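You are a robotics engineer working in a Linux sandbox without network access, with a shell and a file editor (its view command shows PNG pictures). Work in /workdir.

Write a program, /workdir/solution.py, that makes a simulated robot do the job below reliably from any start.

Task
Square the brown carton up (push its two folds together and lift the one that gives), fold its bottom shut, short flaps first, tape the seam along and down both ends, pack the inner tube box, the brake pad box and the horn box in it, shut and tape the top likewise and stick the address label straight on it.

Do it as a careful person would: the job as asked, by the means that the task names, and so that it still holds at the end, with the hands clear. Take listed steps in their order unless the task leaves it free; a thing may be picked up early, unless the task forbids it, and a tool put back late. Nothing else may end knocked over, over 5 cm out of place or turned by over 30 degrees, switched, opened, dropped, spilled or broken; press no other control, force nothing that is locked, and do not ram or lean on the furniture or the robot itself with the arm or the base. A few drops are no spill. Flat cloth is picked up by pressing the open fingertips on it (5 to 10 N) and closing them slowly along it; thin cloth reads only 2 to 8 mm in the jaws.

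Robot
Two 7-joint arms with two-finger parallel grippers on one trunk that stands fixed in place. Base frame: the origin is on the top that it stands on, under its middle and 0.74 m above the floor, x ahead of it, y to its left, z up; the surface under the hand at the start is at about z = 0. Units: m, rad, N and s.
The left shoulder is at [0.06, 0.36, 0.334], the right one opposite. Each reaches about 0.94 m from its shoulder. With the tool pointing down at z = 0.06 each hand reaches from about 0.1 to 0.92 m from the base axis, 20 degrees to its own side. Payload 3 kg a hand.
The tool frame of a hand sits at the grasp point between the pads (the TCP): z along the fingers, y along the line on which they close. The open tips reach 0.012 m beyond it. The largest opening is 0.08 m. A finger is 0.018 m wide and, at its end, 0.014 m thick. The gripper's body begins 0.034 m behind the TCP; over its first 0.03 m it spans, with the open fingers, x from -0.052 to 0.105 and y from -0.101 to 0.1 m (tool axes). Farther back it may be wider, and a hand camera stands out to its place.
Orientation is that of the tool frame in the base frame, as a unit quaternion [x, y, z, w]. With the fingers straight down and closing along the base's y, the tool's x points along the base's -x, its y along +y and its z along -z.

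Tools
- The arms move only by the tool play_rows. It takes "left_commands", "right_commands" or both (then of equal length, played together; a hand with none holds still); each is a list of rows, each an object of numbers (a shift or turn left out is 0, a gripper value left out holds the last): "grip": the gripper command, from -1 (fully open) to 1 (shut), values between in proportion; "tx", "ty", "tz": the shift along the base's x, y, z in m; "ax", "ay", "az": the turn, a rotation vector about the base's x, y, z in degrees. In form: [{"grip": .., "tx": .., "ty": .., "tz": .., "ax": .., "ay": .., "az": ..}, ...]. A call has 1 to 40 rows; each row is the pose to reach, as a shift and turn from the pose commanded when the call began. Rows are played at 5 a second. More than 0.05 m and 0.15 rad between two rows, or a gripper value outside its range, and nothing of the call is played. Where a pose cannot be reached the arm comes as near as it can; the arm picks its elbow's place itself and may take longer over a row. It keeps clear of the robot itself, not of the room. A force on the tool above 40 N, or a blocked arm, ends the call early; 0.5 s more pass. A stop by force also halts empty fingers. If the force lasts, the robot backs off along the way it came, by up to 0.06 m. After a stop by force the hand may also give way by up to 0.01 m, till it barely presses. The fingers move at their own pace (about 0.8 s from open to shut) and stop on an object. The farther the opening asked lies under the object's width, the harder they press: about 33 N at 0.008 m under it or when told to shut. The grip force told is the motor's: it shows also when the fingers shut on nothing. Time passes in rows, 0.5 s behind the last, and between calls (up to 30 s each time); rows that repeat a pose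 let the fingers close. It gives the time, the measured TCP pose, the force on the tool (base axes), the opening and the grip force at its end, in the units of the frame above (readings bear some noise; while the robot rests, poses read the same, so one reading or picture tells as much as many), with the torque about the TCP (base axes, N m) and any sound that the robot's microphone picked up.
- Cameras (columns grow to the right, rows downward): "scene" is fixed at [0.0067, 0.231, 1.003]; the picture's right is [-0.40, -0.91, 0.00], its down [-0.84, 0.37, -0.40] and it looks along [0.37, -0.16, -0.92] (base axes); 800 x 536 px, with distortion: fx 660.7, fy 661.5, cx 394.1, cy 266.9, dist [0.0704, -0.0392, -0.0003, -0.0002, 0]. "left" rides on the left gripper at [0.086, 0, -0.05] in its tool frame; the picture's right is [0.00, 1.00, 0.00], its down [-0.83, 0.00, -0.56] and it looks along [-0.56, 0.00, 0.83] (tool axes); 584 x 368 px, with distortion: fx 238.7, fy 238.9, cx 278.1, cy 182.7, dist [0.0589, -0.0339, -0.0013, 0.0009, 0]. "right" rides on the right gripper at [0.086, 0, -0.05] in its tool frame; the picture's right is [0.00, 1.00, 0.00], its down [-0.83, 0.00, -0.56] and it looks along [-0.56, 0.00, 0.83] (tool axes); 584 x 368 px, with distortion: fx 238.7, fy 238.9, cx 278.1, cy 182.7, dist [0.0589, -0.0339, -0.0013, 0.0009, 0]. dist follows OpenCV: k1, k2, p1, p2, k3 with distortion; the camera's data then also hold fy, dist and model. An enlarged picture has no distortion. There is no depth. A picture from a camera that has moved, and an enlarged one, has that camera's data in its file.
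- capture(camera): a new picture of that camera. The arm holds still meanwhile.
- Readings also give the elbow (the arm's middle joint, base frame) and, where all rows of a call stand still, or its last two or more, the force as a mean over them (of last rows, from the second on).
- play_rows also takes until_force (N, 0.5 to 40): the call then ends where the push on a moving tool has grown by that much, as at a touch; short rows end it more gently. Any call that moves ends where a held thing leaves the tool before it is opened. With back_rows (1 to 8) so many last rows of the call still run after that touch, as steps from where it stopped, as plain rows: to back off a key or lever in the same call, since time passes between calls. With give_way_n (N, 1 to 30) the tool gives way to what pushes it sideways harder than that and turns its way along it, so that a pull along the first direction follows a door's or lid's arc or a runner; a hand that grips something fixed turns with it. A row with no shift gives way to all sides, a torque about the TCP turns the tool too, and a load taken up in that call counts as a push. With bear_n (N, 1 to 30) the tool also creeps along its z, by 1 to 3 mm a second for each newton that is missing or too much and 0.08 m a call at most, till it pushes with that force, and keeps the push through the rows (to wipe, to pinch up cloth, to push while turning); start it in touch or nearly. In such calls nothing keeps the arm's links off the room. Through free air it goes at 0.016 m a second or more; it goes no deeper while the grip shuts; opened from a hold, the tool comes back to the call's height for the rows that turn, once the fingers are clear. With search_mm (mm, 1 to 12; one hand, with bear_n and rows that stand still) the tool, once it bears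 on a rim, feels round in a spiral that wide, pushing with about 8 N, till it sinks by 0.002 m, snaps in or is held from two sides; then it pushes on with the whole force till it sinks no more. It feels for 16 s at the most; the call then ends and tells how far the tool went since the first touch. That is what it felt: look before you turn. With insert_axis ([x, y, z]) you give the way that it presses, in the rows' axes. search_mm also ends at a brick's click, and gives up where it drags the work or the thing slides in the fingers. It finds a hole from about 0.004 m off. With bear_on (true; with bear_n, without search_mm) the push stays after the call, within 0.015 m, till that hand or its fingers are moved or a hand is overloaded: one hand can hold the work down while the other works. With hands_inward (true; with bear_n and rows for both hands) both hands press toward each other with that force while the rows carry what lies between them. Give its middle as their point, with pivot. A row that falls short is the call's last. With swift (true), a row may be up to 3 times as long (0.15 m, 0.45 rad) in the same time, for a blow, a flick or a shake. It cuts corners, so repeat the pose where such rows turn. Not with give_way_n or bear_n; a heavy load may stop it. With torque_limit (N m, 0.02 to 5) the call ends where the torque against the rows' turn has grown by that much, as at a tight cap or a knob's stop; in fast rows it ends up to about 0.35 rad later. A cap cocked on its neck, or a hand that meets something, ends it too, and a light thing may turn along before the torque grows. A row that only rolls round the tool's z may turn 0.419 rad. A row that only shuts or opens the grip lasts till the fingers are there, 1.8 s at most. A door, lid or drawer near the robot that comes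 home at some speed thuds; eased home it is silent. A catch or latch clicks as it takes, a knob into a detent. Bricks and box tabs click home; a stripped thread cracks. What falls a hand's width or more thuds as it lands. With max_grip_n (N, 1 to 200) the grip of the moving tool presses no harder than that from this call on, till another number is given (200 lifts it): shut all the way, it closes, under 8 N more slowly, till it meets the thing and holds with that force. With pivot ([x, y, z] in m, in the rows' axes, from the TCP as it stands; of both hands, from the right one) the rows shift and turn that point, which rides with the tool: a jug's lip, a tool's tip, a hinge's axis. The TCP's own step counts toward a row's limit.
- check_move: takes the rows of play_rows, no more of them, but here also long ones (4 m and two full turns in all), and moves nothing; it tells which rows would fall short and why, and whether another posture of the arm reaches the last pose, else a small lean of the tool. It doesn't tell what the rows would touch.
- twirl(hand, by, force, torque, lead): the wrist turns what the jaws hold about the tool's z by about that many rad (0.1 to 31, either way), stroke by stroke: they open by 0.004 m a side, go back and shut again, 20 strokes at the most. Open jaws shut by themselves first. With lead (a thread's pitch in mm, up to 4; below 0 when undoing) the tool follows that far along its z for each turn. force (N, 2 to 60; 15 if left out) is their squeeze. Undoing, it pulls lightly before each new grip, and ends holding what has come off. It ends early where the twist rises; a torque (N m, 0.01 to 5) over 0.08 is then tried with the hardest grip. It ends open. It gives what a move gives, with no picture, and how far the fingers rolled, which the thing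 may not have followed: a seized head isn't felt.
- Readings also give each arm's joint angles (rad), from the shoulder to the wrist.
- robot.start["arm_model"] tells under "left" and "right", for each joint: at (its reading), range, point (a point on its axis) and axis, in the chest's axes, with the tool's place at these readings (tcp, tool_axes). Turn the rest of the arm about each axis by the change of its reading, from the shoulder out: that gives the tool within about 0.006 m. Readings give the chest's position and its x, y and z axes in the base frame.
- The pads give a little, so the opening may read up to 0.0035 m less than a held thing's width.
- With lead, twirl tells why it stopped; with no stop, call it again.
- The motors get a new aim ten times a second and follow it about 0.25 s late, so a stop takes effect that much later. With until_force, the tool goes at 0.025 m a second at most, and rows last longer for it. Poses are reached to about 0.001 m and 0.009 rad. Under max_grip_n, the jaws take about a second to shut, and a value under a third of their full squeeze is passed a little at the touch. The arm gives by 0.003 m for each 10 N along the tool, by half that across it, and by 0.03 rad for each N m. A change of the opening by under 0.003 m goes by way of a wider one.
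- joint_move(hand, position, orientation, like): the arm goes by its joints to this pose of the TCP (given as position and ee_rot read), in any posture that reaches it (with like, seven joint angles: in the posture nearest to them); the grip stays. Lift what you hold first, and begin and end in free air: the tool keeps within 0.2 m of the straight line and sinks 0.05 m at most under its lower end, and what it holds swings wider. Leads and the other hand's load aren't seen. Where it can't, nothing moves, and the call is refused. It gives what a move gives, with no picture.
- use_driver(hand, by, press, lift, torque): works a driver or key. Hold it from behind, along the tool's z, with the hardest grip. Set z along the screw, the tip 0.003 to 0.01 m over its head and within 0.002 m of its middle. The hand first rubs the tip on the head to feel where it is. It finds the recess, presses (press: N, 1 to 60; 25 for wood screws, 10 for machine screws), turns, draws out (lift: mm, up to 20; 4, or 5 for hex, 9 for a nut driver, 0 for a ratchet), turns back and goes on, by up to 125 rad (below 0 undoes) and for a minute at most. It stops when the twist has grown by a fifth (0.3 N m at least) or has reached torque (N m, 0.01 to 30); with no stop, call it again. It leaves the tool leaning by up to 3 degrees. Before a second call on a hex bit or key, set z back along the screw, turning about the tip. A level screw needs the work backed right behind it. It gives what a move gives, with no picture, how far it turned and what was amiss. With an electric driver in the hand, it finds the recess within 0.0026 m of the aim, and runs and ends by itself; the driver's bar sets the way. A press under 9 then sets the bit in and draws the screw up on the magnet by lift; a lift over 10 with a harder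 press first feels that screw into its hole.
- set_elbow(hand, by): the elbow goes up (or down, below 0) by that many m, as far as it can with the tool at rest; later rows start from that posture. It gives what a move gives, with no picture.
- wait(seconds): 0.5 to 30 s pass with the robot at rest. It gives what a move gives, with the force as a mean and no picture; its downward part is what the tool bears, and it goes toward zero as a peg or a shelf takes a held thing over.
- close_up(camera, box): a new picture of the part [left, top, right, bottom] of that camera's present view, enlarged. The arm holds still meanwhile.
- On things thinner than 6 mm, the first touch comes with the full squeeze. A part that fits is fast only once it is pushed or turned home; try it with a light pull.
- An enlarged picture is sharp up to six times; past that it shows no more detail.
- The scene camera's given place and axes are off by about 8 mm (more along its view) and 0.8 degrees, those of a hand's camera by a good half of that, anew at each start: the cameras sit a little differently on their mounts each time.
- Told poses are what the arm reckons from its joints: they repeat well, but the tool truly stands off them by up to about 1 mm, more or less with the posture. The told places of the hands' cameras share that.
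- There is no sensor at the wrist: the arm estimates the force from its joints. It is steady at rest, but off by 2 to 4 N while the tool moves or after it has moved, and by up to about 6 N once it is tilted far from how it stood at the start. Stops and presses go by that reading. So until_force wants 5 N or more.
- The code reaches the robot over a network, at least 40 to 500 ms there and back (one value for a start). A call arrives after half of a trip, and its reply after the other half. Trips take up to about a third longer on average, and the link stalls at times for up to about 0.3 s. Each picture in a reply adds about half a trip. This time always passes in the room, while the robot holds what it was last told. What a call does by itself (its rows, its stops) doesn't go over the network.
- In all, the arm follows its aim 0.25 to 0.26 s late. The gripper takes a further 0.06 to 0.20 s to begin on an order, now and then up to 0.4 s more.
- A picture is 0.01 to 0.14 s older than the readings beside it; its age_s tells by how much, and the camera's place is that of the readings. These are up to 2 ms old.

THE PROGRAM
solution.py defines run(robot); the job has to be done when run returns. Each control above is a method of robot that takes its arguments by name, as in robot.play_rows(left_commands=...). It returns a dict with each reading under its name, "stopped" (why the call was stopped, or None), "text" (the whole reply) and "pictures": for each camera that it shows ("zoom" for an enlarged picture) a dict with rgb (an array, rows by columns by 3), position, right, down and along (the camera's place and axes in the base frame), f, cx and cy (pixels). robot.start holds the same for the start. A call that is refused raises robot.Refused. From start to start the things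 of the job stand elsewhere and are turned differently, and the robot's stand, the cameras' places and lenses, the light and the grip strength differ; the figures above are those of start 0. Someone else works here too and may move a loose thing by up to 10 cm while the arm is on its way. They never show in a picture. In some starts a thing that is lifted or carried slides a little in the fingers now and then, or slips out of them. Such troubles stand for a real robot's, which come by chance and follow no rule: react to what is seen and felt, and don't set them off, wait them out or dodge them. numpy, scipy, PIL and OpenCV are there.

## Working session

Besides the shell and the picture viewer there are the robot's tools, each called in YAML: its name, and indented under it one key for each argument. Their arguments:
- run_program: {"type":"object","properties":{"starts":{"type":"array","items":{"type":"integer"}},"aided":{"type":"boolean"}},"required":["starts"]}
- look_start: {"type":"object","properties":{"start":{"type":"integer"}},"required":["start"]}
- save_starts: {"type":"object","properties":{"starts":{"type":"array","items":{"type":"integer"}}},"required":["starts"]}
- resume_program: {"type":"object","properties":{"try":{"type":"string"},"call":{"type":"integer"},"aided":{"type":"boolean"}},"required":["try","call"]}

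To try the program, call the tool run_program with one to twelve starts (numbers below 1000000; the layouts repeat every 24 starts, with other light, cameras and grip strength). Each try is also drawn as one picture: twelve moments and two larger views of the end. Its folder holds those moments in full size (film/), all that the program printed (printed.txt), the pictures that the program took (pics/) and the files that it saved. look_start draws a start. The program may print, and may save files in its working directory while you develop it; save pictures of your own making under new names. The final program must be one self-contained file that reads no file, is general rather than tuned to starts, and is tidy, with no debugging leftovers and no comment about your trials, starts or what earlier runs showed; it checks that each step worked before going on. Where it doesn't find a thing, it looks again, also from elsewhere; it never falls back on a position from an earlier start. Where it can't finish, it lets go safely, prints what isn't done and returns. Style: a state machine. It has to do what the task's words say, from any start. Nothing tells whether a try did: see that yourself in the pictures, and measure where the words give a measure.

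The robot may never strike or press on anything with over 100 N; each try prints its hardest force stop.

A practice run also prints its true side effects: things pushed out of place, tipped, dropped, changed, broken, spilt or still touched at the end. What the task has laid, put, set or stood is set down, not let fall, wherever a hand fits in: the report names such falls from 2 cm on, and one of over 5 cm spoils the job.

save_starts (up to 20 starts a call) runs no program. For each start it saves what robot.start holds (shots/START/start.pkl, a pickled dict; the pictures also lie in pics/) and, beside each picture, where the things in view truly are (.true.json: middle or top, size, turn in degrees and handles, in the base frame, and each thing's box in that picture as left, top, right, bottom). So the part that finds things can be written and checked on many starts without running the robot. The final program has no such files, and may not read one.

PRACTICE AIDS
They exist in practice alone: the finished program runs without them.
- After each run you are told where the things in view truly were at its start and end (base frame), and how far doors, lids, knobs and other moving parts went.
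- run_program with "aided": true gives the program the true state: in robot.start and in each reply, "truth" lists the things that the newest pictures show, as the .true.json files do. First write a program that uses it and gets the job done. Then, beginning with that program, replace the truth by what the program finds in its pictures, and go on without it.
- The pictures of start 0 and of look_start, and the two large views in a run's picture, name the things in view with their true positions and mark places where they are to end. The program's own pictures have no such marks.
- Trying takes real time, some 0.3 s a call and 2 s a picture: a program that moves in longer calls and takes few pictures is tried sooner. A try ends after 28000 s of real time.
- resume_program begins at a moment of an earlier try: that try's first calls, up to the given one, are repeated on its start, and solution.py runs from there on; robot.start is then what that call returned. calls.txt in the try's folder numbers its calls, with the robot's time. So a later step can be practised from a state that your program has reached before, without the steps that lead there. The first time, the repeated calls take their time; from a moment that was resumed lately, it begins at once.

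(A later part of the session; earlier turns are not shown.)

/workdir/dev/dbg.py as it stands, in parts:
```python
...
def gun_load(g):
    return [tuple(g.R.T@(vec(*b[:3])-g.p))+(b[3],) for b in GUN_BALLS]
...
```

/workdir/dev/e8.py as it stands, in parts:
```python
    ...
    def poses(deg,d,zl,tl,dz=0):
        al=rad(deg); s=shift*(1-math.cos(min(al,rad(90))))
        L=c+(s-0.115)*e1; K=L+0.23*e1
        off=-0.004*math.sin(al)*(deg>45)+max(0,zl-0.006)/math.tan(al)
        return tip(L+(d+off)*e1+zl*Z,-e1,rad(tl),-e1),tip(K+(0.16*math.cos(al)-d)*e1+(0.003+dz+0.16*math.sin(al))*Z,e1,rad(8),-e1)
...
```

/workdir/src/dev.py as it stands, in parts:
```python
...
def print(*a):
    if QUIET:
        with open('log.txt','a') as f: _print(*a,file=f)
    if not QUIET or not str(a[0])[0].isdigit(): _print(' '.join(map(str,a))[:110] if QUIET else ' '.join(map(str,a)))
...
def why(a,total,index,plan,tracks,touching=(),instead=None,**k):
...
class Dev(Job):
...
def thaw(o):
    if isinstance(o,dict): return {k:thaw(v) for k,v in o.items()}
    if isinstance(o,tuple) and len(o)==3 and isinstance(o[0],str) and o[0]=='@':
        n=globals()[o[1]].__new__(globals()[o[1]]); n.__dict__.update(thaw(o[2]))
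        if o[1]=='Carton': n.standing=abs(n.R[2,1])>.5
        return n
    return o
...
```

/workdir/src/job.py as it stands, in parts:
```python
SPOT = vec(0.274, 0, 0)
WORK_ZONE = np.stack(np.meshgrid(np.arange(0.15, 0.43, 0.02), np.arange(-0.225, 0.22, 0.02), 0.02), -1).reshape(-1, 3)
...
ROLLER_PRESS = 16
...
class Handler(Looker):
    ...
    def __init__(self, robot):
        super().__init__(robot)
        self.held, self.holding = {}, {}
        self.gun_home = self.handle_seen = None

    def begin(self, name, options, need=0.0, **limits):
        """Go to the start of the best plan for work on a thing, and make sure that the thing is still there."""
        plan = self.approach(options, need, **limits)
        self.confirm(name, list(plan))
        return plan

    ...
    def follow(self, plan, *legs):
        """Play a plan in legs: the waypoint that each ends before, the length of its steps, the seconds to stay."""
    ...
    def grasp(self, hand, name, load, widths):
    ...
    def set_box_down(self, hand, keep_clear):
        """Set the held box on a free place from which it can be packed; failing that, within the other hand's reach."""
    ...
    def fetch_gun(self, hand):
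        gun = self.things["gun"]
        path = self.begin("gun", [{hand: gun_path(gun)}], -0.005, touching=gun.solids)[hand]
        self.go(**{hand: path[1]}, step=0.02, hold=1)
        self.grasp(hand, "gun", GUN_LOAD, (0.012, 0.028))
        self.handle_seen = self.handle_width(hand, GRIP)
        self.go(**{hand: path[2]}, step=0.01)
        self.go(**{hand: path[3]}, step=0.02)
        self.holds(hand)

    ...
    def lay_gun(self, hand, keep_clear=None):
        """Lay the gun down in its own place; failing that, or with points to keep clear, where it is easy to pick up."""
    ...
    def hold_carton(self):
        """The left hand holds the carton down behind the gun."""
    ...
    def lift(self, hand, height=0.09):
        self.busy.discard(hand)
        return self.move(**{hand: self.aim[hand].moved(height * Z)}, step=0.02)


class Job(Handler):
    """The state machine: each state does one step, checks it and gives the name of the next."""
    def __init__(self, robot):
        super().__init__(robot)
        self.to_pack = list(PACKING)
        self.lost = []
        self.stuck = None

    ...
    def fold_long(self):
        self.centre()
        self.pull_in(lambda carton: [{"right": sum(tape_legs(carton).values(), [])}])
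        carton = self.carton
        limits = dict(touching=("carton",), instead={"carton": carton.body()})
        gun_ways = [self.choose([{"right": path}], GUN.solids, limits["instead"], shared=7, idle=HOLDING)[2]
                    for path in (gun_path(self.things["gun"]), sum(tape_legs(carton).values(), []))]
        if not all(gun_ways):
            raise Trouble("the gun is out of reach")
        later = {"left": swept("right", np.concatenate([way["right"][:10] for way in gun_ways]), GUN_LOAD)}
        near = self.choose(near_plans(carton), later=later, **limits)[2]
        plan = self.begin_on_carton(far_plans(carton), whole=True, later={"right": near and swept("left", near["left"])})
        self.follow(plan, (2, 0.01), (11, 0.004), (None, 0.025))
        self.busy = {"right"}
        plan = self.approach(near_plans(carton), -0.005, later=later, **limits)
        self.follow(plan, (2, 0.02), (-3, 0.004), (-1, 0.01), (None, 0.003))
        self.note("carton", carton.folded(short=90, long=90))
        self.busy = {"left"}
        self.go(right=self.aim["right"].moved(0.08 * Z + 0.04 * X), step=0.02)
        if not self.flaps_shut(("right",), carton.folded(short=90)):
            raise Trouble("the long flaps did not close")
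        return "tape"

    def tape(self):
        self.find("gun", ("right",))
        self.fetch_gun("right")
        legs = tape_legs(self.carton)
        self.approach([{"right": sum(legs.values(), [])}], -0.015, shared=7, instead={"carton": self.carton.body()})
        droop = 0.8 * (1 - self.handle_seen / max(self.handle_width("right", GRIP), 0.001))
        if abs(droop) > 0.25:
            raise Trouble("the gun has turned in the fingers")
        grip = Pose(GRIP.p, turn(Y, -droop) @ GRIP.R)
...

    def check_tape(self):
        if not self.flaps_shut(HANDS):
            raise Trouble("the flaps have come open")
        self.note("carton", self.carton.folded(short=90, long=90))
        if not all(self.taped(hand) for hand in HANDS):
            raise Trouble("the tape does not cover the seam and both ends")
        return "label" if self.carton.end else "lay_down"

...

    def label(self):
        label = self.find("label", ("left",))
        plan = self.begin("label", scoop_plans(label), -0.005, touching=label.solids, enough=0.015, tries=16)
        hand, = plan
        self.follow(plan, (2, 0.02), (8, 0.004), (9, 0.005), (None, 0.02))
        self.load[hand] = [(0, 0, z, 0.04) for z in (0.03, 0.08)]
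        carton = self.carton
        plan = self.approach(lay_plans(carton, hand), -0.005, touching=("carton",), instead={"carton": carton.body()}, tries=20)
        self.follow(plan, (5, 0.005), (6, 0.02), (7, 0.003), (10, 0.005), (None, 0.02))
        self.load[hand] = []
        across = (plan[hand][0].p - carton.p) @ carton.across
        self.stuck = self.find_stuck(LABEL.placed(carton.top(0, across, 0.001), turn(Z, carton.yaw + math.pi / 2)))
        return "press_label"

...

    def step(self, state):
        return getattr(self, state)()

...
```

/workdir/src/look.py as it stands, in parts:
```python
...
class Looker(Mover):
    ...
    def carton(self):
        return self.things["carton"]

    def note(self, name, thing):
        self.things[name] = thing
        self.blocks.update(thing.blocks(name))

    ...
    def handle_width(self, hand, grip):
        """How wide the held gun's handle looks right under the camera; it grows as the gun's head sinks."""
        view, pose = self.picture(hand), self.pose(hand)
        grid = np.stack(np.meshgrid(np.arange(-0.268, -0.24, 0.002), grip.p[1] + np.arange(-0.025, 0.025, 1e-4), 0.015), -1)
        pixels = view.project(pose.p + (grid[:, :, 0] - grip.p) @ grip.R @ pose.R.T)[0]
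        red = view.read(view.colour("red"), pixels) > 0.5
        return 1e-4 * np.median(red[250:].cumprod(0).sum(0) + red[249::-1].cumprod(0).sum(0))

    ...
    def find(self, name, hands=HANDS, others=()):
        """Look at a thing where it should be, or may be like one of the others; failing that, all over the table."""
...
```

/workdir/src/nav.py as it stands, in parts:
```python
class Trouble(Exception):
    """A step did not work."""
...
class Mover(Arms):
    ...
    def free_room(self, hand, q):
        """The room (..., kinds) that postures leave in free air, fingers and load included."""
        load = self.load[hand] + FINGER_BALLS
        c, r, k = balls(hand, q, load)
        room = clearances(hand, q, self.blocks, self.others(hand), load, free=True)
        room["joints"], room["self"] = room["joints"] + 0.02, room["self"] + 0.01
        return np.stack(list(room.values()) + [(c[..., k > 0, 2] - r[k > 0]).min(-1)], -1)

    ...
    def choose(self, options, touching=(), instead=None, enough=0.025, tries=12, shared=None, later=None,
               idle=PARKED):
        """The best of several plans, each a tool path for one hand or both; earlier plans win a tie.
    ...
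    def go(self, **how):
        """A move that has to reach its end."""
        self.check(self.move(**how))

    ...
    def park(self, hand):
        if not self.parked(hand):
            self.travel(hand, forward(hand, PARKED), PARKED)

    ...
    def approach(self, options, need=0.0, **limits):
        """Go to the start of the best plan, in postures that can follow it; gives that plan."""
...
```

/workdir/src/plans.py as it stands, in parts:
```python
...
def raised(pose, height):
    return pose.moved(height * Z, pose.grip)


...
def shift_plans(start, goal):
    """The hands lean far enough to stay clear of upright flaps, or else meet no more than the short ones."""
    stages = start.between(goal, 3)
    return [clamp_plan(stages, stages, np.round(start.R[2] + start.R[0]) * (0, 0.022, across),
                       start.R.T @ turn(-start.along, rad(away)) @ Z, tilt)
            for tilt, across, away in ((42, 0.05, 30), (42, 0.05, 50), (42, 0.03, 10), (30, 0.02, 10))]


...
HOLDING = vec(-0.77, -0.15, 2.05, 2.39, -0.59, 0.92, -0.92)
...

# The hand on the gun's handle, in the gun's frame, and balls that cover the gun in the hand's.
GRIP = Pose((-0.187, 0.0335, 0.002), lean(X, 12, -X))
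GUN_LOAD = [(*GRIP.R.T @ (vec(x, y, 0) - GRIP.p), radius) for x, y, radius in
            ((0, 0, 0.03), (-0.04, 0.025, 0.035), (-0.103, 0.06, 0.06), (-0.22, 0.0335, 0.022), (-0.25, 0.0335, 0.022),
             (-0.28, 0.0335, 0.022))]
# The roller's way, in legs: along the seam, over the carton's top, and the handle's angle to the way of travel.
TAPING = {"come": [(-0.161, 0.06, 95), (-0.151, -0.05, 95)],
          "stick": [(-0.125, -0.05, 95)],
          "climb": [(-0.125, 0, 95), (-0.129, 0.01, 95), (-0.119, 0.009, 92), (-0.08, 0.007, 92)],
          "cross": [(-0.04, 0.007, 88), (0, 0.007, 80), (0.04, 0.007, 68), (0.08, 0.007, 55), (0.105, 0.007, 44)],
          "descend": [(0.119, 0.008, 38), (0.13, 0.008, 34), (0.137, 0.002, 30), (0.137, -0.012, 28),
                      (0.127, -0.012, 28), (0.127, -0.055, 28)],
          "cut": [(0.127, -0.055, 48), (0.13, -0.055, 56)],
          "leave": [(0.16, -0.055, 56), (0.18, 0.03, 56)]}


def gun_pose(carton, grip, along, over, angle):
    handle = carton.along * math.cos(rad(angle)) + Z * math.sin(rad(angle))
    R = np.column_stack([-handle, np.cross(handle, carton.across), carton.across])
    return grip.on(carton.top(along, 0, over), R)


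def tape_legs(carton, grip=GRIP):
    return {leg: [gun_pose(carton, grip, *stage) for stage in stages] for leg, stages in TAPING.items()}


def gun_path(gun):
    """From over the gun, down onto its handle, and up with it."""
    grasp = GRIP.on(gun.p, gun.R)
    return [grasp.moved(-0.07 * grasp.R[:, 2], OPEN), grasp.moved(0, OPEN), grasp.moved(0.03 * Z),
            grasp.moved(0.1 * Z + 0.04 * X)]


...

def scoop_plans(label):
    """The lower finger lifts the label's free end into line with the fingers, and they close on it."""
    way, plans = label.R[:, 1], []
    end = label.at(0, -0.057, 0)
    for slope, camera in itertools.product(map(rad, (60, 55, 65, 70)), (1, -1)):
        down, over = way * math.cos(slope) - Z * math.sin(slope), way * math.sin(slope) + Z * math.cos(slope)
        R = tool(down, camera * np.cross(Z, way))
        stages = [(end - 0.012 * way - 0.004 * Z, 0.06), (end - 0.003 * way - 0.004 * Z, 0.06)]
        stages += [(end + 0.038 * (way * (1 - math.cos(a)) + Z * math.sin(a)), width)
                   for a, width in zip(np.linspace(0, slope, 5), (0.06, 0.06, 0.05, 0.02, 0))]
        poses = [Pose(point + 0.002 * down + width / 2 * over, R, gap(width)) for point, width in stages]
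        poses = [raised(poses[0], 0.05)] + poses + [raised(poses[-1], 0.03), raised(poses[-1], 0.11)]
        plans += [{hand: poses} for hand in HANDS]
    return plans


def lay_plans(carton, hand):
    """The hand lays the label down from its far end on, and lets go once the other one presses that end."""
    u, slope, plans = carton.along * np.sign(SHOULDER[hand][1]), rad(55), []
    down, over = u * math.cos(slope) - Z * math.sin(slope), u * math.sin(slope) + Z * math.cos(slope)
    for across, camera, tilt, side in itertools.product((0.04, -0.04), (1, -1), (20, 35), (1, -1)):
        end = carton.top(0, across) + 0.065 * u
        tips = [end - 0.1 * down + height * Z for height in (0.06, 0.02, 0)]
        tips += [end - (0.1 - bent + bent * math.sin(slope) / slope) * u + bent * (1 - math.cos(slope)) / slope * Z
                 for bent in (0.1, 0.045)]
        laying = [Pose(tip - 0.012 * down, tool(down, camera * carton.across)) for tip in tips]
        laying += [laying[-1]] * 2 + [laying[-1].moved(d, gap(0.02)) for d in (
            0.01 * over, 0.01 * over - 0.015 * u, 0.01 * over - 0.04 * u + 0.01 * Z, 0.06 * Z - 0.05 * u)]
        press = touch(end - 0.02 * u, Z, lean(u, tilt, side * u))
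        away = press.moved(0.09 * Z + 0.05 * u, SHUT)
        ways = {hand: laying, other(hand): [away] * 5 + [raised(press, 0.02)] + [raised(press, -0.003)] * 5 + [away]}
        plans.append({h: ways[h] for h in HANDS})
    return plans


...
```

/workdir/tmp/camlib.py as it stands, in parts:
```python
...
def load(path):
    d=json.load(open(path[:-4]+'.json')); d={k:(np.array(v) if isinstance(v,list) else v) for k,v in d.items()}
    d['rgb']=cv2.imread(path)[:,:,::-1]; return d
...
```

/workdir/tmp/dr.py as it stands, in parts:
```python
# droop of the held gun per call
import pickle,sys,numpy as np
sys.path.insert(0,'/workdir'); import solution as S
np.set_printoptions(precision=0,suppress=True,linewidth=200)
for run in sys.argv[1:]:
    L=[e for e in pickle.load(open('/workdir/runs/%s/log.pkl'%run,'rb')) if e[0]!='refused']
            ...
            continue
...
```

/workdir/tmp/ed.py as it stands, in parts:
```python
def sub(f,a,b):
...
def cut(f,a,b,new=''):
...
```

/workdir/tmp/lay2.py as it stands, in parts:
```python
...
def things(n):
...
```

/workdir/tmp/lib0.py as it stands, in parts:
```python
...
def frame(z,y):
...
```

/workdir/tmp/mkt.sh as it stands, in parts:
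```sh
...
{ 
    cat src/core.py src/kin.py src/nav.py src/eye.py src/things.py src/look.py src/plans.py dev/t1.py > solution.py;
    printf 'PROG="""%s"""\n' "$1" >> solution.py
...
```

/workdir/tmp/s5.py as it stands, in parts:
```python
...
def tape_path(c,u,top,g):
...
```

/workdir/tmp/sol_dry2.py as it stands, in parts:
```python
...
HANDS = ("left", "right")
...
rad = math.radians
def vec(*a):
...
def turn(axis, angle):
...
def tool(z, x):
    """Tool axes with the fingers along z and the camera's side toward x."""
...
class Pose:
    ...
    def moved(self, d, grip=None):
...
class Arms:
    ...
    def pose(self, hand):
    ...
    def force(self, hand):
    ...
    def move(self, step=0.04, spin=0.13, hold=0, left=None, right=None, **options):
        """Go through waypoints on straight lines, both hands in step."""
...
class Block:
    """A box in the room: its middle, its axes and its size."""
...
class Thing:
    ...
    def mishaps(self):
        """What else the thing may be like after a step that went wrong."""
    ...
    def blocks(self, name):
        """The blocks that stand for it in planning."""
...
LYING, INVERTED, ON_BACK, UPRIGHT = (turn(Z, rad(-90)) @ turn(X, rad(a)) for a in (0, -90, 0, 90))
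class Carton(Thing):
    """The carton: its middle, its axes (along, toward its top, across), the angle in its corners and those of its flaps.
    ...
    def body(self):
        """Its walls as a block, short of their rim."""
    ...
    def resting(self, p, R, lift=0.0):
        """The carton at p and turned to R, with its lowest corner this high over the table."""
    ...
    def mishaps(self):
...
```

```bash
cd /workdir
cat src/kin.py; cat tmp/ed.py tmp/all.sh tmp/sm.py
```

```text
# Arm geometry. Joint readings are mapped onto the usual link frames of the arm.
SHOULDER = {"left": vec(0.06, 0.36, 0.334), "right": vec(0.06, -0.36, 0.334)}
UPPER, FORE, CRANK, WRIST, HAND = 0.316, 0.384, 0.0825, 0.088, 0.2072
JOINT_LO = vec(-2.862, -1.728, -2.862, 0.105, -2.862, -0.2, -3.648)
JOINT_HI = vec(2.862, 1.728, 2.862, 3.037, 2.862, 3.124, 2.077)
PARKED = vec(-0.42, -0.3, 0, 2.18, 0, 1.26, -0.42)
MIRROR, FLIP = np.diag([1.0, -1.0, 1.0]), np.diag([-1.0, 1.0, -1.0])


def _rot(axis, q):
    c, s = np.cos(q), np.sin(q)
    R = np.zeros(np.shape(q) + (3, 3))
    i, j = (axis + 1) % 3, (axis + 2) % 3
    R[..., axis, axis] = 1
    R[..., i, i], R[..., i, j], R[..., j, i], R[..., j, j] = c, -s, s, c
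    return R


def links(q):
    """Origin and axes of the right arm's seven links and of its tool, from the shoulder, for q (..., 7)."""
    o = np.zeros(q.shape[:-1] + (3,))
    R1 = _rot(2, q[..., 0])
    R2 = R1 @ _rot(1, q[..., 1])
    R3 = R2 @ _rot(2, q[..., 2])
    elbow = R3 @ vec(CRANK, 0, UPPER)
    R4 = R3 @ _rot(1, q[..., 3])
    wrist = elbow + R4 @ vec(-CRANK, 0, FORE)
    R5 = R4 @ _rot(2, q[..., 4])
    R6 = R5 @ _rot(1, q[..., 5] - math.pi)
    flange = wrist + R6 @ vec(WRIST, 0, 0)
    R7 = R6 @ _rot(2, -q[..., 6]) @ FLIP
    return [(o, R1), (o, R2), (o, R3), (elbow, R4), (wrist, R5), (wrist, R6), (flange + R7[..., 2] * HAND, R7)]


def as_right(hand, pose):
    """A tool pose from the shoulder; the left arm's is mirrored so that one model serves both."""
    p, R = pose.p - SHOULDER[hand], pose.R
    return (MIRROR @ p, MIRROR @ R @ MIRROR) if hand == "left" else (p, R)


def forward(hand, q):
    p, R = links(np.asarray(q, float))[-1]
    if hand == "left":
        p, R = MIRROR @ p, MIRROR @ R @ MIRROR
    return Pose(p + SHOULDER[hand], R)


def follow(hand, q, poses):
    """The joints (len(poses), n, 7) along a tool path from n start postures, moving the joints least."""
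    out = []
    for pose in poses:
        p, R = as_right(hand, pose)
        for _ in range(3):
            L = links(q)
            tcp, axes = L[-1]
            spin = np.stack([M[..., k] for (_, M), k in zip(L, (2, 1, 2, 1, 2, 1, 2))], -2)
            arms = tcp[:, None] - np.stack([o for o, _ in L], -2)
            J = np.concatenate([np.cross(spin, arms), spin], -1)
            error = np.concatenate([p - tcp, 0.5 * np.cross(axes, R[None], axis=1).sum(-1)], -1)
            step = np.linalg.solve(J.swapaxes(1, 2) @ J + 1e-5 * np.eye(6), error[..., None])
            q = q + np.clip((J @ step)[..., 0], -0.4, 0.4)
        lost = np.linalg.norm(links(q)[-1][0] - p, axis=-1) > 0.002
        q = np.where(lost[:, None], JOINT_HI + 1, q)
        out.append(q)
    return np.array(out)


def postures(hand, pose, spacing=0.04):
    """The joint solutions (n, 7) for a tool pose, sampled along the last joint."""
    p, R = as_right(hand, pose)
    q7 = np.arange(JOINT_LO[6], JOINT_HI[6], spacing)
    R6 = R @ FLIP @ _rot(2, q7)
    wrist = p - HAND * R[:, 2] - WRIST * R6[..., 0]
    la, lb = math.hypot(CRANK, UPPER), math.hypot(CRANK, FORE)
    out = []
    with np.errstate(invalid="ignore"):
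        q4 = math.atan2(CRANK, UPPER) + math.atan2(CRANK, FORE) + np.arccos(
            (np.sum(wrist ** 2, -1) - la ** 2 - lb ** 2) / (2 * la * lb))
        v4 = _rot(1, -q4) @ vec(CRANK, 0, UPPER) + vec(-CRANK, 0, FORE)
        v6 = np.einsum("nij,ni->nj", R6, wrist)
        mid, half = np.arctan2(-v6[:, 0], v6[:, 2]), np.arccos(v4[:, 2] / np.hypot(v6[:, 0], v6[:, 2]))
        for b in (mid + half, mid - half):
            w = np.einsum("nij,nj->ni", _rot(1, b), v6)
            q5 = np.arctan2(0, v4[:, 0]) - np.arctan2(w[:, 1], w[:, 0])
            R3 = R6 @ _rot(1, -b) @ _rot(2, -q5) @ _rot(1, -q4)
            for s in (1, -1):
                q = np.stack([np.arctan2(s * R3[:, 1, 2], s * R3[:, 0, 2]), s * np.arccos(np.clip(R3[:, 2, 2], -1, 1)),
                              np.arctan2(s * R3[:, 2, 1], -s * R3[:, 2, 0]), q4, q5, b + math.pi, q7], -1)
                out.append(JOINT_LO + (q - JOINT_LO) % (2 * math.pi))
    out = np.concatenate(out)
    return out[np.all(out <= JOINT_HI, -1)]


# Balls (x, y, z, radius) that cover the links; keyed by the link's number, -1 is the base and 6 the hand.
BALLS = {
    -1: [(-0.085, 0, -0.28, 0.088), (-0.025, 0, -0.3, 0.1), (0, 0, -0.25, 0.074), (0, 0, -0.19, 0.07)],
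    0: [(0, 0, -0.11, 0.07), (0, 0.068, 0, 0.07), (0, -0.068, 0, 0.07)],
    2: [(0, 0, 0.09, 0.07), (0, 0, 0.16, 0.062), (0, 0, 0.22, 0.062), (0.04, 0, 0.28, 0.07),
        (CRANK, 0.055, UPPER, 0.06), (CRANK, -0.055, UPPER, 0.06)],
    3: [(-0.05, 0, 0.04, 0.068), (-CRANK, 0, 0.11, 0.06), (-CRANK, 0, 0.17, 0.058)],
    4: [(0, 0.05, -0.16, 0.04), (0, 0.075, -0.11, 0.038), (0, 0.08, -0.06, 0.04), (0, 0.07, 0, 0.055)],
    5: [(0, 0, 0, 0.052), (0.045, 0, 0, 0.05), (WRIST, 0, 0.04, 0.047), (WRIST, 0, -0.02, 0.047),
        (WRIST, 0, -0.07, 0.047)],
    6: [(0, y, z, 0.025) for y in (-0.082, -0.04, 0, 0.04, 0.082) for z in (-0.055, -0.09)]
    + [(0.092, 0, -0.067, 0.025), (0.055, 0, -0.085, 0.012), (-0.04, 0, -0.064, 0.024),
       (-0.06, 0.06, -0.125, 0.022), (-0.06, -0.06, -0.125, 0.022)],
}
FINGER_BALLS = [(0, y, 0, 0.014) for y in (-0.047, 0, 0.047)]
POLE = np.array([(0.018 - 0.2 * z, 0, z, 0.022) for z in np.arange(0.09, 1.0, 0.035)]
                + [(x, 0, 0.06, 0.045) for x in (-0.05, 0, 0.05)])


def balls(hand, q, load=()):
    """Centres (..., n, 3), radii and link numbers of an arm's balls; those of a load count as link 7."""
    L, centres, radii, owner = links(q), [], [], []
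    for k, group in list(BALLS.items()) + ([(7, load)] if len(load) else []):
        b = np.array(group, float)
        if hand == "left" and k == 7:
            b[:, 1] *= -1
        o, R = L[min(k, 6)] if k >= 0 else (L[0][0], np.eye(3))
        centres.append(o[..., None, :] + b[:, :3] @ R.swapaxes(-1, -2))
        radii.append(b[:, 3])
        owner.append(np.full(len(b), k))
    centres = np.concatenate(centres, -2)
    if hand == "left":
        centres = centres @ MIRROR
    return centres + SHOULDER[hand], np.concatenate(radii), np.concatenate(owner)


def ball_gap(a, ra, b, rb):
    square = (a * a).sum(-1)[..., None] + (b * b).sum(-1)[..., None, :] - 2 * a @ b.swapaxes(-1, -2)
    return (np.sqrt(np.maximum(square, 0)) - ra[:, None] - rb).min((-1, -2))


class Block:
    """A box in the room: its middle, its axes and its size."""

    def __init__(self, p, R, size):
        self.p, self.R, self.size = np.array(p, float), np.array(R, float), np.array(size, float)

    def at(self, *local):
        return self.p + self.R @ vec(*local)

    def distance(self, points):
        d = np.abs((points - self.p) @ self.R) - self.size / 2
        return np.linalg.norm(np.maximum(d, 0), axis=-1) + np.minimum(d.max(-1), 0)


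def _skin(lo, hi, spacing=0.02):
    grid = np.stack(np.meshgrid(*[np.linspace(a, b, 2 + int((b - a) / spacing)) for a, b in zip(lo, hi)]), -1)
    grid = grid.reshape(-1, 3)
    return grid[((grid == lo) | (grid == hi)).any(1)]


HAND_PARTS = np.array([((-0.02, -0.103, -0.112), (0.02, 0.103, -0.034)),
                       ((-0.052, -0.018, -0.083), (-0.02, 0.018, -0.045)),
                       ((0.075, -0.018, -0.085), (0.11, 0.018, -0.05))])
HAND_SKIN = np.concatenate([_skin(lo, hi) for lo, hi in HAND_PARTS])
FINGER_SKIN = _skin((-0.009, 0, -0.03), (0.009, 0.014, 0.012))


def hand_room(poses, blocks, touching=()):
    """The room between the hand and the things along a path; the fingers may touch the things named."""
    body = np.array([q.p + HAND_SKIN @ q.R.T for q in poses])
    fingers = []
    for q in poses:
        finger = FINGER_SKIN + Y * (0.04 if q.grip is None else 0.02 * (1 - q.grip))
        fingers.append(q.p + np.concatenate([finger, finger @ MIRROR]) @ q.R.T)
    whole = np.concatenate([body, fingers], 1)
    room = {"hand at table": body[..., 2].min()}
    for name, block in blocks.items():
        room["hand at " + name] = block.distance(body if name in touching else whole).min()
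    return room


def hands_apart(plan):
    """The least room between the two hands' bodies at the waypoints of a plan."""
    if len(plan) < 2:
        return 1.0
    points = np.array([(a.p + HAND_SKIN @ a.R.T - b.p) @ b.R for a, b in zip(*plan.values())])
    return min(Block((lo + hi) / 2, np.eye(3), hi - lo).distance(points).min() for lo, hi in HAND_PARTS)


def clearances(hand, q, blocks, others=None, load=(), free=False):
    """How much room (m) postures q (..., 7) leave, by kind; a joint's distance to its stop counts at 0.2 m/rad."""
    c, r, k = balls(hand, q, load)

    def pair(one, two):
        return ball_gap(c[..., one, :], r[one], c[..., two, :], r[two])

    moving, arm = k > 0, (k > 0) & (k < 6)
    room = {"joints": 0.2 * np.minimum(q - JOINT_LO, JOINT_HI - q).min(-1),
            "self": np.minimum(np.minimum(pair(k >= 4, k <= 0), pair(k >= 6, (k == 2) | (k == 3))) - 0.01,
                               pair(k >= 6, k == 4) + 0.015),
            "pole": ball_gap(c[..., moving, :], r[moving], POLE[:, :3], POLE[:, 3]),
            "table": (c[..., arm, 2] - r[arm]).min(-1) - 0.02,
            "wall": (0.74 - c[..., 0] - r).min(-1)}
    coarse = moving if free else arm
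    for name, block in blocks.items():
        room[name] = (block.distance(c[..., coarse, :]) - r[coarse]).min(-1)
    if others is not None:
        room["other arm"] = ball_gap(c[..., moving, :], r[moving], *others) - 0.01
    return room


def least(room):
    return np.min(list(room.values()), 0)


def stride(a, b, step=0.04, spin=0.13):
    """How many steps lie between two poses."""
    return max(np.linalg.norm(a.p - b.p) / step, np.linalg.norm(rotvec(b.R @ a.R.T)) / spin)


def dense(plan, step=0.04, spin=0.13):
    """Tool paths cut into short steps, the same number for both hands."""
    out = {h: [ways[0]] for h, ways in plan.items()}
    for i in range(1, max(map(len, plan.values()))):
        legs = {h: (out[h][-1], ways[min(i, len(ways) - 1)]) for h, ways in plan.items()}
        n = max(1, math.ceil(max(stride(a, b, step, spin) for a, b in legs.values()) - 1e-6))
        for h, (a, b) in legs.items():
            out[h] += [a.toward(b, (k + 1) / n) for k in range(n)]
    return out


def arms_apart(left, right, loads):
    """The room between the arms in these postures; what is left between the hands themselves does not count."""
    (a, ra, ka), (b, rb, kb) = balls("left", left, loads["left"]), balls("right", right, loads["right"])
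    return np.minimum(ball_gap(a[..., (ka > 0) & (ka != 6), :], ra[(ka > 0) & (ka != 6)], b, rb),
                      ball_gap(a[..., ka == 6, :], ra[ka == 6], b[..., kb != 6, :], rb[kb != 6])) - 0.01
def sub(f,a,b):
    s=open('/workdir/src/'+f).read(); assert s.count(a)==1,(f,a,s.count(a)); open('/workdir/src/'+f,'w').write(s.replace(a,b))
def cut(f,a,b,new=''):
    s=open('/workdir/src/'+f).read(); assert s.count(a)==1,(f,a,s.count(a)); i=s.index(a); j=s.index(b,i+len(a)); open('/workdir/src/'+f,'w').write(s[:i]+new+s[j:])
#!/bin/sh
# dry-run the given starts, two at a time
cd /workdir; for n in "$@"; do echo $n; done | OMP_NUM_THREADS=1 OPENBLAS_NUM_THREADS=1 xargs -P2 -I{} sh -c 'python3 tmp/dry.py {} > tmp/o{}.txt 2>&1'
import sys,re
# print only the weak or failing lines of dry runs
for n in sys.argv[2:]:
    L=open('/workdir/tmp/o%s.txt'%n).read().splitlines(); print('==',n,'moves',re.findall(r'([lr]-\w+)',' '.join(l for l in L if 'make_room' in l)),'| end:',L[-1][:60])
    for l in L:
        bad=[m for m in re.findall(r'\[#\d+ (-?\d+)([^\]]*)\]',l) if int(m[0])<int(sys.argv[1])]
        if bad: print('   ',l.split(':')[0],'; '.join(a+b for a,b in bad))
        elif not re.match(r'\d+ \w+:',l) and 'CRASH' not in l and 'guessed' not in l: print('   ',l[:150])
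```

```bash
cd /workdir/tmp; cat > p1.py <<'P'
from ed import *
sub('nav.py','''        """The room (..., kinds) that postures leave in free air, fingers and load included."""''','''        """The room (..., kinds) that postures leave in free air, fingers and load included.

        The last kind keeps the hand above the things, where its way's ends allow that.
        """''')
sub('nav.py','''        return np.stack(list(room.values()) + [(c[..., k > 0, 2] - r[k > 0]).min(-1)], -1)''','''        low = c[..., 2] - r
        return np.stack([*room.values(), low[..., k > 0].min(-1), 0.1 * low[..., k > 4].min(-1)], -1)''')
sub('plans.py','''          "climb": [(-0.125, 0, 95), (-0.129, 0.01, 95), (-0.119, 0.009, 92), (-0.08, 0.007, 92)],
          "cross": [(-0.04''','''          "climb": [(-0.123, -0.05, 95), (-0.123, -0.008, 95)],
          "round": [(-0.133, 0.002, 95), (-0.127, 0.018, 95), (-0.107, 0.018, 92)],
          "press": [(-0.107, 0.007, 92)],
          "start": [(-0.08, 0.007, 92)],
          "cross": [(-0.04''')
sub('plans.py','''                      (0.127, -0.012, 28), (0.127, -0.055, 28)],
          "cut": [(0.127, -0.055, 48), (0.13, -0.055, 56)],
          "leave"''','''                      (0.125, -0.012, 28), (0.125, -0.055, 28)],
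          "cut": [(0.127, -0.055, 48), (0.13, -0.055, 56)],
          "leave"''')
sub('plans.py','''GUN_LOAD = [(*GRIP.R.T @ (vec(x, y, 0) - GRIP.p), radius) for x, y, radius in
            ((0, 0, 0.03), (-0.04, 0.025, 0.035), (-0.103, 0.06, 0.06), (-0.22, 0.0335, 0.022), (-0.25, 0.0335, 0.022),
             (-0.28, 0.0335, 0.022))]
''','''GUN_BALLS = [(0, 0, 0.03), (-0.04, 0.025, 0.035), (-0.103, 0.06, 0.06), (-0.22, 0.0335, 0.022), (-0.25, 0.0335, 0.022),
             (-0.28, 0.0335, 0.022)]
''')
sub('plans.py','''# The hand on the gun's handle, in the gun's frame, and balls that cover the gun in the hand's.''','''# The hand on the gun's handle, and balls (x, y, radius) that cover the gun, in the gun's frame.''')
sub('plans.py','''def gun_pose(carton, grip''','''def gun_load(grip=GRIP):
    return [(*grip.R.T @ (vec(x, y, 0) - grip.p), radius) for x, y, radius in GUN_BALLS]


def gun_pose(carton, grip''')
sub('plans.py','''def gun_path(gun):''','''def tape_path(carton, grip=GRIP):
    return sum(tape_legs(carton, grip).values(), [])


def gun_path(gun):''')
sub('job.py','''self.grasp(hand, "gun", GUN_LOAD,''','''self.grasp(hand, "gun", gun_load(),''')
sub('job.py','''for way in gun_ways]), GUN_LOAD)''','''for way in gun_ways]), gun_load())''')
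sub('job.py','''[{"right": sum(tape_legs(carton).values(), [])}])''','''[{"right": tape_path(carton)}])''')
sub('job.py','''sum(tape_legs(carton).values(), []))]''','''tape_path(carton))]''')
cut('job.py','''    def tape(self):''','''    def check_tape(self):''','''    def bring_gun(self):
        """Carry the gun to the carton's left end; gives the hand's pose on it, which changes if its head sinks."""
        grip, sunk = GRIP, 0.0
        for _ in range(3):
            self.approach([{"right": tape_path(self.carton, grip)}], -0.015, shared=10, instead={"carton": self.carton.body()})
            grown = 1 - self.handle_seen / max(self.handle_width("right", GRIP), 0.001)
            before, sunk = sunk, 0.8 * grown + 0.3 * grown ** 2
            if not -0.25 < sunk < 0.5:
                break
            grip = Pose(GRIP.p, turn(Y, -sunk) @ GRIP.R)
            self.load["right"] = gun_load(grip)
            if abs(sunk - before) < 0.08:
                return grip
        raise Trouble("the gun has turned in the fingers")

    def start_tape(self, grip):
        """Stick the tape to the left end wall and roll it up and onto the top; corrects the grip by what is felt."""
        legs = tape_legs(self.carton, grip)
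        self.go(right=legs["come"], step=0.02, hold=3)
        free, self.heard = self.force("right"), ""
        for deeper in np.outer((0, 0.002, 0.004, 0.006), self.carton.along):
            self.go(right=legs["stick"][0].moved(deeper), step=0.005, hold=3)
            if "rip" in self.heard:
                break
        else:
            raise Trouble("the tape did not take hold")
        self.go(right=[pose.moved(deeper) for pose in legs["climb"]] + legs["round"], step=0.008)
        for _ in range(6):
            self.go(right=tape_legs(self.carton, grip)["press"], step=0.004, hold=3)
            excess = self.force("right")[2] - free[2] - ROLLER_PRESS
            if abs(excess) < 4:
                return self.go(right=tape_legs(self.carton, grip)["start"], step=0.008)
            grip.p[0] -= excess / 4500
        raise Trouble("the roller does not bear on the carton")

    def tape(self):
        self.find("gun", ("right",))
        self.fetch_gun("right")
        grip = self.bring_gun()
        self.start_tape(grip)
        legs = tape_legs(self.carton, grip)
        self.busy = {"right"}
        self.lift("left")
        self.park("left")
        self.go(right=legs["cross"], step=0.01, spin=0.05, hold=2)
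        self.hold_carton()
        self.go(right=legs["descend"], step=0.006, spin=0.05, hold=1)
        self.heard = ""
        self.go(right=legs["cut"], step=0.008, spin=0.04, hold=1)
        if "snap" not in self.heard:
            self.go(right=gun_pose(self.carton, grip, 0.127, -0.055, 62), step=0.002, spin=0.03, hold=2)
        if "snap" not in self.heard:
            raise Trouble("the tape was not cut")
        self.go(right=legs["leave"], left=self.aim["left"].moved(0.08 * Z), step=0.02)
        self.busy = set()
        self.lay_gun("right", None if self.carton.end else WORK_ZONE)
        return "check_tape"

''')
sub('plans.py','''def lay_plans(carton, hand):
    """The hand lays the label down from its far end on, and lets go once the other one presses that end."""''','''def lay_plans(carton, hand, face):
    """The hand lays the label down from its far end on, and lets go once the other one presses that end.

    face is 1 if the label's printed face is toward the tool's y, else -1.
    """''')
sub('plans.py','''for across, camera, tilt, side in itertools.product((0.04, -0.04), (1, -1), (20, 35), (1, -1)):''','''for across, tilt, side in itertools.product((0.04, -0.04), (20, 35), (1, -1)):''')
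sub('plans.py','''tool(down, camera * carton.across)) for tip''','''tool(down, face * np.cross(over, down))) for tip''')
P
python3 p1.py; cat dry.py; cat > q8.py <<'P'
from vf import *
S_=pickle.load(open('/workdir/runs/058_start3/states.pkl','rb'))
L=[e for e in pickle.load(open('/workdir/runs/058_start3/log.pkl','rb')) if e[0]!='refused']
class R_: start=L[596][2]
a=Dev.__new__(Dev); Job.__init__(a,R_); a.__dict__.update(thaw(S_[596][1])); a.busy=set()
for x in (.25,.262,.277):
  c=a.carton.resting((x,0,0),a.carton.R)
  for h in HANDS:
    for face in (1,-1):
        ops=lay_plans(c,h,face); k=dict(touching=('carton',),instead={'carton':c.body()})
        r=Job.choose(a,ops,tries=20,**k); print(x,h,face,why(a,r[0],ops.index(r[1]),*r[1:],**k) if r[1] else None)
for sunk in (0,.2,.35,.45,-.2):
  for c in (a.carton.resting((.274,0,0),a.carton.R),Carton((.274,0,0),INVERTED),a.carton.resting((.25,0,0),a.carton.R)):
    g=Pose(GRIP.p,turn(Y,-sunk)@GRIP.R); a.load['right']=gun_load(g); ops=[{'right':tape_path(c,g)}]; k=dict(shared=10,instead={'carton':c.body()},idle=HOLDING)
    r=Job.choose(a,ops,**k); k.pop('idle'); print(sunk,c.p*1e3,why(a,r[0],0,*r[1:],**k) if r[1] else None)
P
python3 q8.py
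```

```text
"""Kinematic dry run of solution.py: python3 tmp/dry.py START"""
import sys,pickle,json,glob,numpy as np
g={'__name__':'sol'}; exec(compile(open(__import__('os').environ.get('SOL','/workdir/solution.py')).read(),'solution.py','exec'),g)
Rot=g['Rot']; Pose=g['Pose']
GUNS={}
class Robot:
    class Refused(Exception): pass
    dry_=True
    def __init__(s,n,log=None,call=None):
        s.start=pickle.load(open('/workdir/shots/%d/start.pkl'%n,'rb')); T={}
        for f in glob.glob('/workdir/shots/%d/pics/*.true.json'%n):
            for t in json.load(open(f))['things']: T[t['name']]=t
        import lay2; T=lay2.things(n)
        if 'brown carton' not in T:
            q=T['brown carton inside']; a=np.radians(q['yaw']); T['brown carton']=dict(name='brown carton',centre=[q.get('centre',q.get('top'))[0]-.0445*np.sin(a),q.get('centre',q.get('top'))[1]+.0445*np.cos(a),0],yaw=q['yaw'])
        if 'red tape gun' not in T: T['red tape gun']=dict(centre=[.33,T['brown carton']['centre'][1]-.39,.029],yaw=0); print('(gun guessed)')
        for k in T: T[k]['name']=k
        s.start['truth']=list(T.values())
        if log:
            L=pickle.load(open(log+'/log.pkl','rb'))
            for e in L[:call%len(L)+1]: s.start.update(e[2])
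        s.q={h:np.array(s.start[h+'_joint angles']) for h in g['HANDS']}; s.t=0; s.w={h:.08 for h in s.q}
        s.cmd={h:g['forward'](h,s.q[h]) for h in s.q}
    def rep(s,**k):
        r=dict(s.start); r.update(stopped=None,text='',clock=s.t,heard='rip snap',left_wrist_force=[0,15,0],right_wrist_force=[0,-15,0])
        for h in s.q:
            P=g['forward'](h,s.q[h]); r[h+'_position']=P.p.tolist(); r[h+'_ee_rot']=Rot.from_matrix(P.R).as_quat().tolist(); r[h+'_joint angles']=s.q[h].tolist(); r[h+'_width']=s.w[h]
        r.update(k); return r
    def play_rows(s,left_commands=None,right_commands=None,swift=False,**o):
        extra={}
        for h,rows in (('left',left_commands),('right',right_commands)):
            if not rows: continue
            assert len(rows)<=40
            c=s.cmd[h]; last=c
            for i,r in enumerate(rows):
                P=Pose(c.p+[r.get(k,0) for k in ('tx','ty','tz')],Rot.from_rotvec(np.radians([r.get(k,0) for k in ('ax','ay','az')])).as_matrix()@c.R)
                k=3 if swift else 1
                if np.linalg.norm(P.p-last.p)>0.05*k or np.linalg.norm(g['rotvec'](P.R@last.R.T))>0.15*k: raise s.Refused('row too long')
                q=g['follow'](h,s.q[h][None],[P])[0,0]
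                if (q>g['JOINT_HI']).any() or (q<g['JOINT_LO']-[0,0,0,0,0,.376,0]).any():
                    extra[h+' hand out of reach']=1; print('   short',h,i,np.round(s.q[h],2).tolist(),np.round(q,2).tolist()); last=g['forward'](h,s.q[h]); break
                s.q[h]=q; last=P
                if 'grip' in r: s.w[h]=max((r['grip']>0.9)*(0.022 if P.p[2]>.06 or s.job.state=='tape' or min(b.distance(P.p) for b in s.job.things['gun'].blocks('gun').values())<.01 else .048),(1-r['grip'])*.04)
            s.cmd[h]=last
        s.t+=0.2*len(left_commands or right_commands)+.5
        return s.rep(**extra)
    def joint_move(s,hand,position,orientation,like=None):
        P=Pose(position,Rot.from_quat(orientation).as_matrix()); Q=g['postures'](hand,P,0.01); like=s.q[hand] if like is None else like
        s.q[hand]=Q[np.linalg.norm(Q-like,axis=1).argmin()]; s.cmd[hand]=P; s.t+=3; return s.rep()
    def __getattr__(s,n): return lambda **k:s.rep()
if __name__=='__main__':
    g['run'](Robot(int(sys.argv[1]),*([sys.argv[2],int(sys.argv[3])] if len(sys.argv)>2 else [])))Traceback (most recent call last):
  File "/workdir/tmp/q8.py", line 5, in <module>
    a=Dev.__new__(Dev); Job.__init__(a,R_); a.__dict__.update(thaw(S_[596][1])); a.busy=set()
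                        ~~~~~~~~~~~~^^^^^^
  File "job", line 262, in __init__
  File "job", line 33, in __init__
  File "look", line 36, in __init__
  File "nav", line 24, in __init__
  File "core", line 93, in __init__
  File "core", line 96, in pose
KeyError: 'left_position'
```

```bash
cd /workdir/tmp; sed -i 's/start=L\[596\]\[2\]/start=L[594][2]/' q8.py; python3 q8.py
```

```text
0.25 left 1 #2 3 apart 13 arms 40 |l joints 3@12/18 |r joints 6@17/18
0.25 left -1 #2 9 apart 13 arms 26 |l joints 20@15/18 |r joints 9@0/18
0.25 right 1 #2 11 apart 16 arms 33 |l joints 11@17/18 |r joints 15@14/18
0.25 right -1 #2 11 apart 16 arms 37 |l joints 11@17/18 |r pole 12@10/18
0.262 left 1 #2 6 apart 13 arms 36 |l pole 6@10/18 |r joints 13@1/18
0.262 left -1 #2 13 apart 13 arms 30 |l joints 25@15/18 |r joints 13@1/18
0.262 right 1 #2 18
0.262 right -1 #2 -1 apart 16 arms 25 |l pole 6@9/18 |r pole -1@10/18
0.277 left 1 #2 3 apart 13 arms 40 |l joints 3@8/18 |r pole 12@9/18
0.277 left -1 #2 18
0.277 right 1 #2 17
0.277 right -1 #2 8 apart 16 arms 33 |l joints 25@0/18 |r pole 8@5/18
0 [274.   0.  53.] #0 -2 |r leaflet 34@30/40 at gun roll -1
0 [274.   0. 133.] #0 25
0 [250.   0.  53.] #0 15 |r gun roll 55@30/40 at gun roll 5
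0.2 [274.   0.  53.] #0 24
0.2 [274.   0. 133.] #0 25
0.2 [250.   0.  53.] #0 18
0.35 [274.   0.  53.] #0 24
0.35 [274.   0. 133.] #0 25
0.35 [250.   0.  53.] #0 19
0.45 [274.   0.  53.] #0 25
0.45 [274.   0. 133.] #0 25
0.45 [250.   0.  53.] #0 19
-0.2 [274.   0.  53.] #0 4 |r feeder 19@3/40 at gun roll 1
-0.2 [274.   0. 133.] #0 25
-0.2 [250.   0.  53.] #0 5 |r feeder 19@3/40 at gun roll 2
```

```bash
cd /workdir/tmp; cat > p2.py <<'P'
from ed import *
sub('plans.py','''def scoop_plans(label):
    """The lower finger lifts the label's free end into line with the fingers, and they close on it."""''','''def scoop_plans(label, hand, face):
    """The lower finger lifts the label's free end into line with the fingers, and they close on it.

    face is 1 if the label's printed face is to be toward the tool's y, else -1.
    """''')
sub('plans.py','''    """The hand lays the label down from its far end on, and lets go once the other one presses that end.

    face is 1 if the label's printed face is toward the tool's y, else -1.
    """''','''    """The hand lays the label down from its far end on, and lets go once the other one presses that end."""''')
sub('plans.py','''    for slope, camera in itertools.product(map(rad, (60, 55, 65, 70)), (1, -1)):''','''    for slope in map(rad, (60, 55, 65, 70)):''')
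sub('plans.py','''R = tool(down, camera * np.cross(Z, way))''','''R = tool(down, face * np.cross(over, down))''')
sub('plans.py','''        poses = [raised(poses[0], 0.05)] + poses + [raised(poses[-1], 0.03), raised(poses[-1], 0.11)]
        plans += [{hand: poses} for hand in HANDS]''','''        plans.append({hand: [raised(poses[0], 0.05)] + poses + [raised(poses[-1], 0.03), raised(poses[-1], 0.11)]})''')
cut('job.py','''    def label(self):''','''        self.follow(plan, (5, 0.005)''','''    def label(self):
        label, carton = self.find("label", ("left",)), self.carton
        scooping = dict(touching=label.solids, enough=0.015)
        laying = dict(touching=("carton",), instead={"carton": carton.body()}, enough=0.015)
        hand, face = max(itertools.product(HANDS, (1, -1)), key=lambda way: min(
            self.choose(scoop_plans(label, *way), **scooping)[0], self.choose(lay_plans(carton, *way), **laying)[0]))
        plan = self.begin("label", scoop_plans(label, hand, face), -0.005, **scooping)
        self.follow(plan, (2, 0.02), (8, 0.004), (9, 0.005), (None, 0.02))
        self.load[hand] = [(0, 0, z, 0.04) for z in (0.03, 0.08)]
        plan = self.approach(lay_plans(carton, hand, face), -0.005, **laying)
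''')
cut('job.py','''        self.busy = set()
        self.move(**{h: self.aim[h].moved(0.09''','''    def step(self''','''        self.busy = set()
        heights = {h: np.interp(self.aim[h].p[2], (0.1, 0.2, 0.4, 0.5), (0.18, 0.1, 0.09, 0)) for h in HANDS}
        self.move(**{h: self.aim[h].moved(heights[h] * Z) for h in HANDS}, step=0.02)
        try:
            if self.things:
                block = self.carton.block()
                self.blocks["carton"] = Block(block.p, block.R, block.size + 0.1)
                self.find("carton", [h for h in HANDS if h not in self.held], self.carton.mishaps())
        finally:
            for hand, name in list(self.held.items()):
                if name == "gun":
                    self.lay_gun(hand, WORK_ZONE)
                else:
                    self.set_box_down(hand, WORK_ZONE)
        while self.lost:
            name = self.lost.pop()
            self.find(name, others=self.things[name].mishaps())

''')
P
python3 p2.py; cat > q9.py <<'P'
from vf import *
S_=pickle.load(open('/workdir/runs/058_start3/states.pkl','rb'))
L=[e for e in pickle.load(open('/workdir/runs/058_start3/log.pkl','rb')) if e[0]!='refused']
class R_: start=L[594][2]
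a=Dev.__new__(Dev); Job.__init__(a,R_)
for n in map(int,sys.argv[1:]):
  a.__dict__.update(thaw(S_[n][1])); a.busy=set(); c0=a.carton; print(n,S_[n][0],c0.flaps[c0.end])
  s=''
  for d,t in [((.09,0),0),((.07,.07),15),((0,.1),-15),((-.07,.07),0),((-.07,0),15),((-.07,-.07),-15),((0,-.1),15),((.07,-.07),-15),((0,0),30),((0,-.2),0)]:
    c=c0.resting(c0.p+vec(*d,0),turn(Z,rad(t))@c0.R); a.note('carton',c); goal=c.resting(SPOT,turn(Z,-c.yaw-math.pi/2)@c.R)
    ops=shift_plans(c,goal); k=dict(touching=('carton',),instead={'carton':None})
    r=Job.choose(a,ops,enough=.01,**k); print('  ',d,t,why(a,r[0],ops.index(r[1]),*r[1:],**k)[:110] if r[1] and r[0]<.005 else '%.0f'%(r[0]*1e3),end='\n' if r[0]<.005 else ';')
  print()
P
python3 q9.py 144 182 349 501
```

```text
144 spread_long [2. 2. 1. 1.]Traceback (most recent call last):
  File "/workdir/tmp/q9.py", line 12, in <module>
    r=Job.choose(a,ops,enough=.01,**k); print('  ',d,t,why(a,r[0],ops.index(r[1]),*r[1:],**k)[:110] if r[1] and r[0]<.005 else '%.0f'%(r[0]*1e3),end='\n' if r[0]<.005 else ';')
                                        ~~~~~^^^^^^^^^^^^^^^^^^^^^^^^^^^^^^^^^^^^^^^^^^^^^^^^^^^^^^^^^^^^^^^^^^^^^^^^^^^^^^^^^^^^^^^^^^^^^^^^^^^^^^^^^^^^^^^^^^^^^^^^^^^^^^^^^^^
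TypeError: print() got an unexpected keyword argument 'end'
```

```bash
cd /workdir/tmp; sed -i 's/; print(/; _print(/g;s/^  print()/  _print()/' q9.py; python3 q9.py 144 182 349 501
```

```text
Traceback (most recent call last):
  File "/workdir/tmp/q9.py", line 7, in <module>
    a.__dict__.update(thaw(S_[n][1])); a.busy=set(); c0=a.carton; _print(n,S_[n][0],c0.flaps[c0.end])
                                                                  ^^^^^^
NameError: name '_print' is not defined. Did you mean: 'print'?
```

```bash
cd /workdir/tmp; sed -i '1a from builtins import print as _print' q9.py; python3 q9.py 144 182 349 501
```

```text
144 spread_long [2. 2. 1. 1.]
   (0.09, 0) 0 10;   (0.07, 0.07) 15 10;   (0, 0.1) -15 10;   (-0.07, 0.07) 0 10;   (-0.07, 0) 15 -1000
   (-0.07, -0.07) -15 #1 -10 apart 244 arms 109 |l self 43@8/11 |r self -10@0/11
   (0, -0.1) 15 10;   (0.07, -0.07) -15 10;   (0, 0) 30 #2 -38 apart 244 arms 165 |l self -38@2/13 |r pole -0@7/13
   (0, -0.2) 0 10;
182 fold_long [ 59. -58.  70. -65.]
   (0.09, 0) 0 10;   (0.07, 0.07) 15 10;   (0, 0.1) -15 10;   (-0.07, 0.07) 0 10;   (-0.07, 0) 15 -1000
   (-0.07, -0.07) -15 #1 -18 apart 244 arms 119 |l self 43@8/11 |r self -18@0/11
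   (0, -0.1) 15 10;   (0.07, -0.07) -15 10;   (0, 0) 30 #2 -61 apart 244 arms 242 |l joints -61@10/11 |r joints 15@9/11
   (0, -0.2) 0 10;
349 spread_short [ -0. -56.  -0. -57.]
   (0.09, 0) 0 #3 4 apart 215 arms 156 |l joints 13@10/11 at label 1 |r joints 21@10/11
   (0.07, 0.07) 15 6;   (0, 0.1) -15 10;   (-0.07, 0.07) 0 #0 -25 apart 244 arms 59 |l joints 16@0/11 at feeder -8 |r pole 8@4/11
   (-0.07, 0) 15 -1000
   (-0.07, -0.07) -15 -1000
   (0, -0.1) 15 10;   (0.07, -0.07) -15 #3 -28 apart 215 arms 20 |l joints 20@10/11 at feeder -9 |r pole -25@2/11
   (0, 0) 30 #3 -6 apart 215 arms 126 |l self -6@0/11 |r joints 21@10/11
   (0, -0.2) 0 9;
501 fold_long [ 53. -39.  53. -54.]
   (0.09, 0) 0 #3 -2 apart 215 arms 112 |l joints 20@10/11 at label -1 |r joints 20@10/11
   (0.07, 0.07) 15 10;   (0, 0.1) -15 10;   (-0.07, 0.07) 0 #0 -25 apart 244 arms 174 |l pole 19@0/11 at feeder -8 |r joints 21@0/11
   (-0.07, 0) 15 #1 -76 apart 244 arms 219 |l pole -11@0/11 at feeder -25 |r self 35@2/11 at table 6
   (-0.07, -0.07) -15 #1 -76 apart 244 arms 170 |l label 20@8/11 at feeder -25 |r joints 1@0/11 at gun roll -0
   (0, -0.1) 15 10;   (0.07, -0.07) -15 #3 -19 apart 215 arms 148 |l joints 20@10/11 at feeder -6 |r joints 3@0/11
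   (0, 0) 30 #3 3 apart 215 arms 127 |l self 3@0/11 |r joints 21@10/11
   (0, -0.2) 0 10;
```

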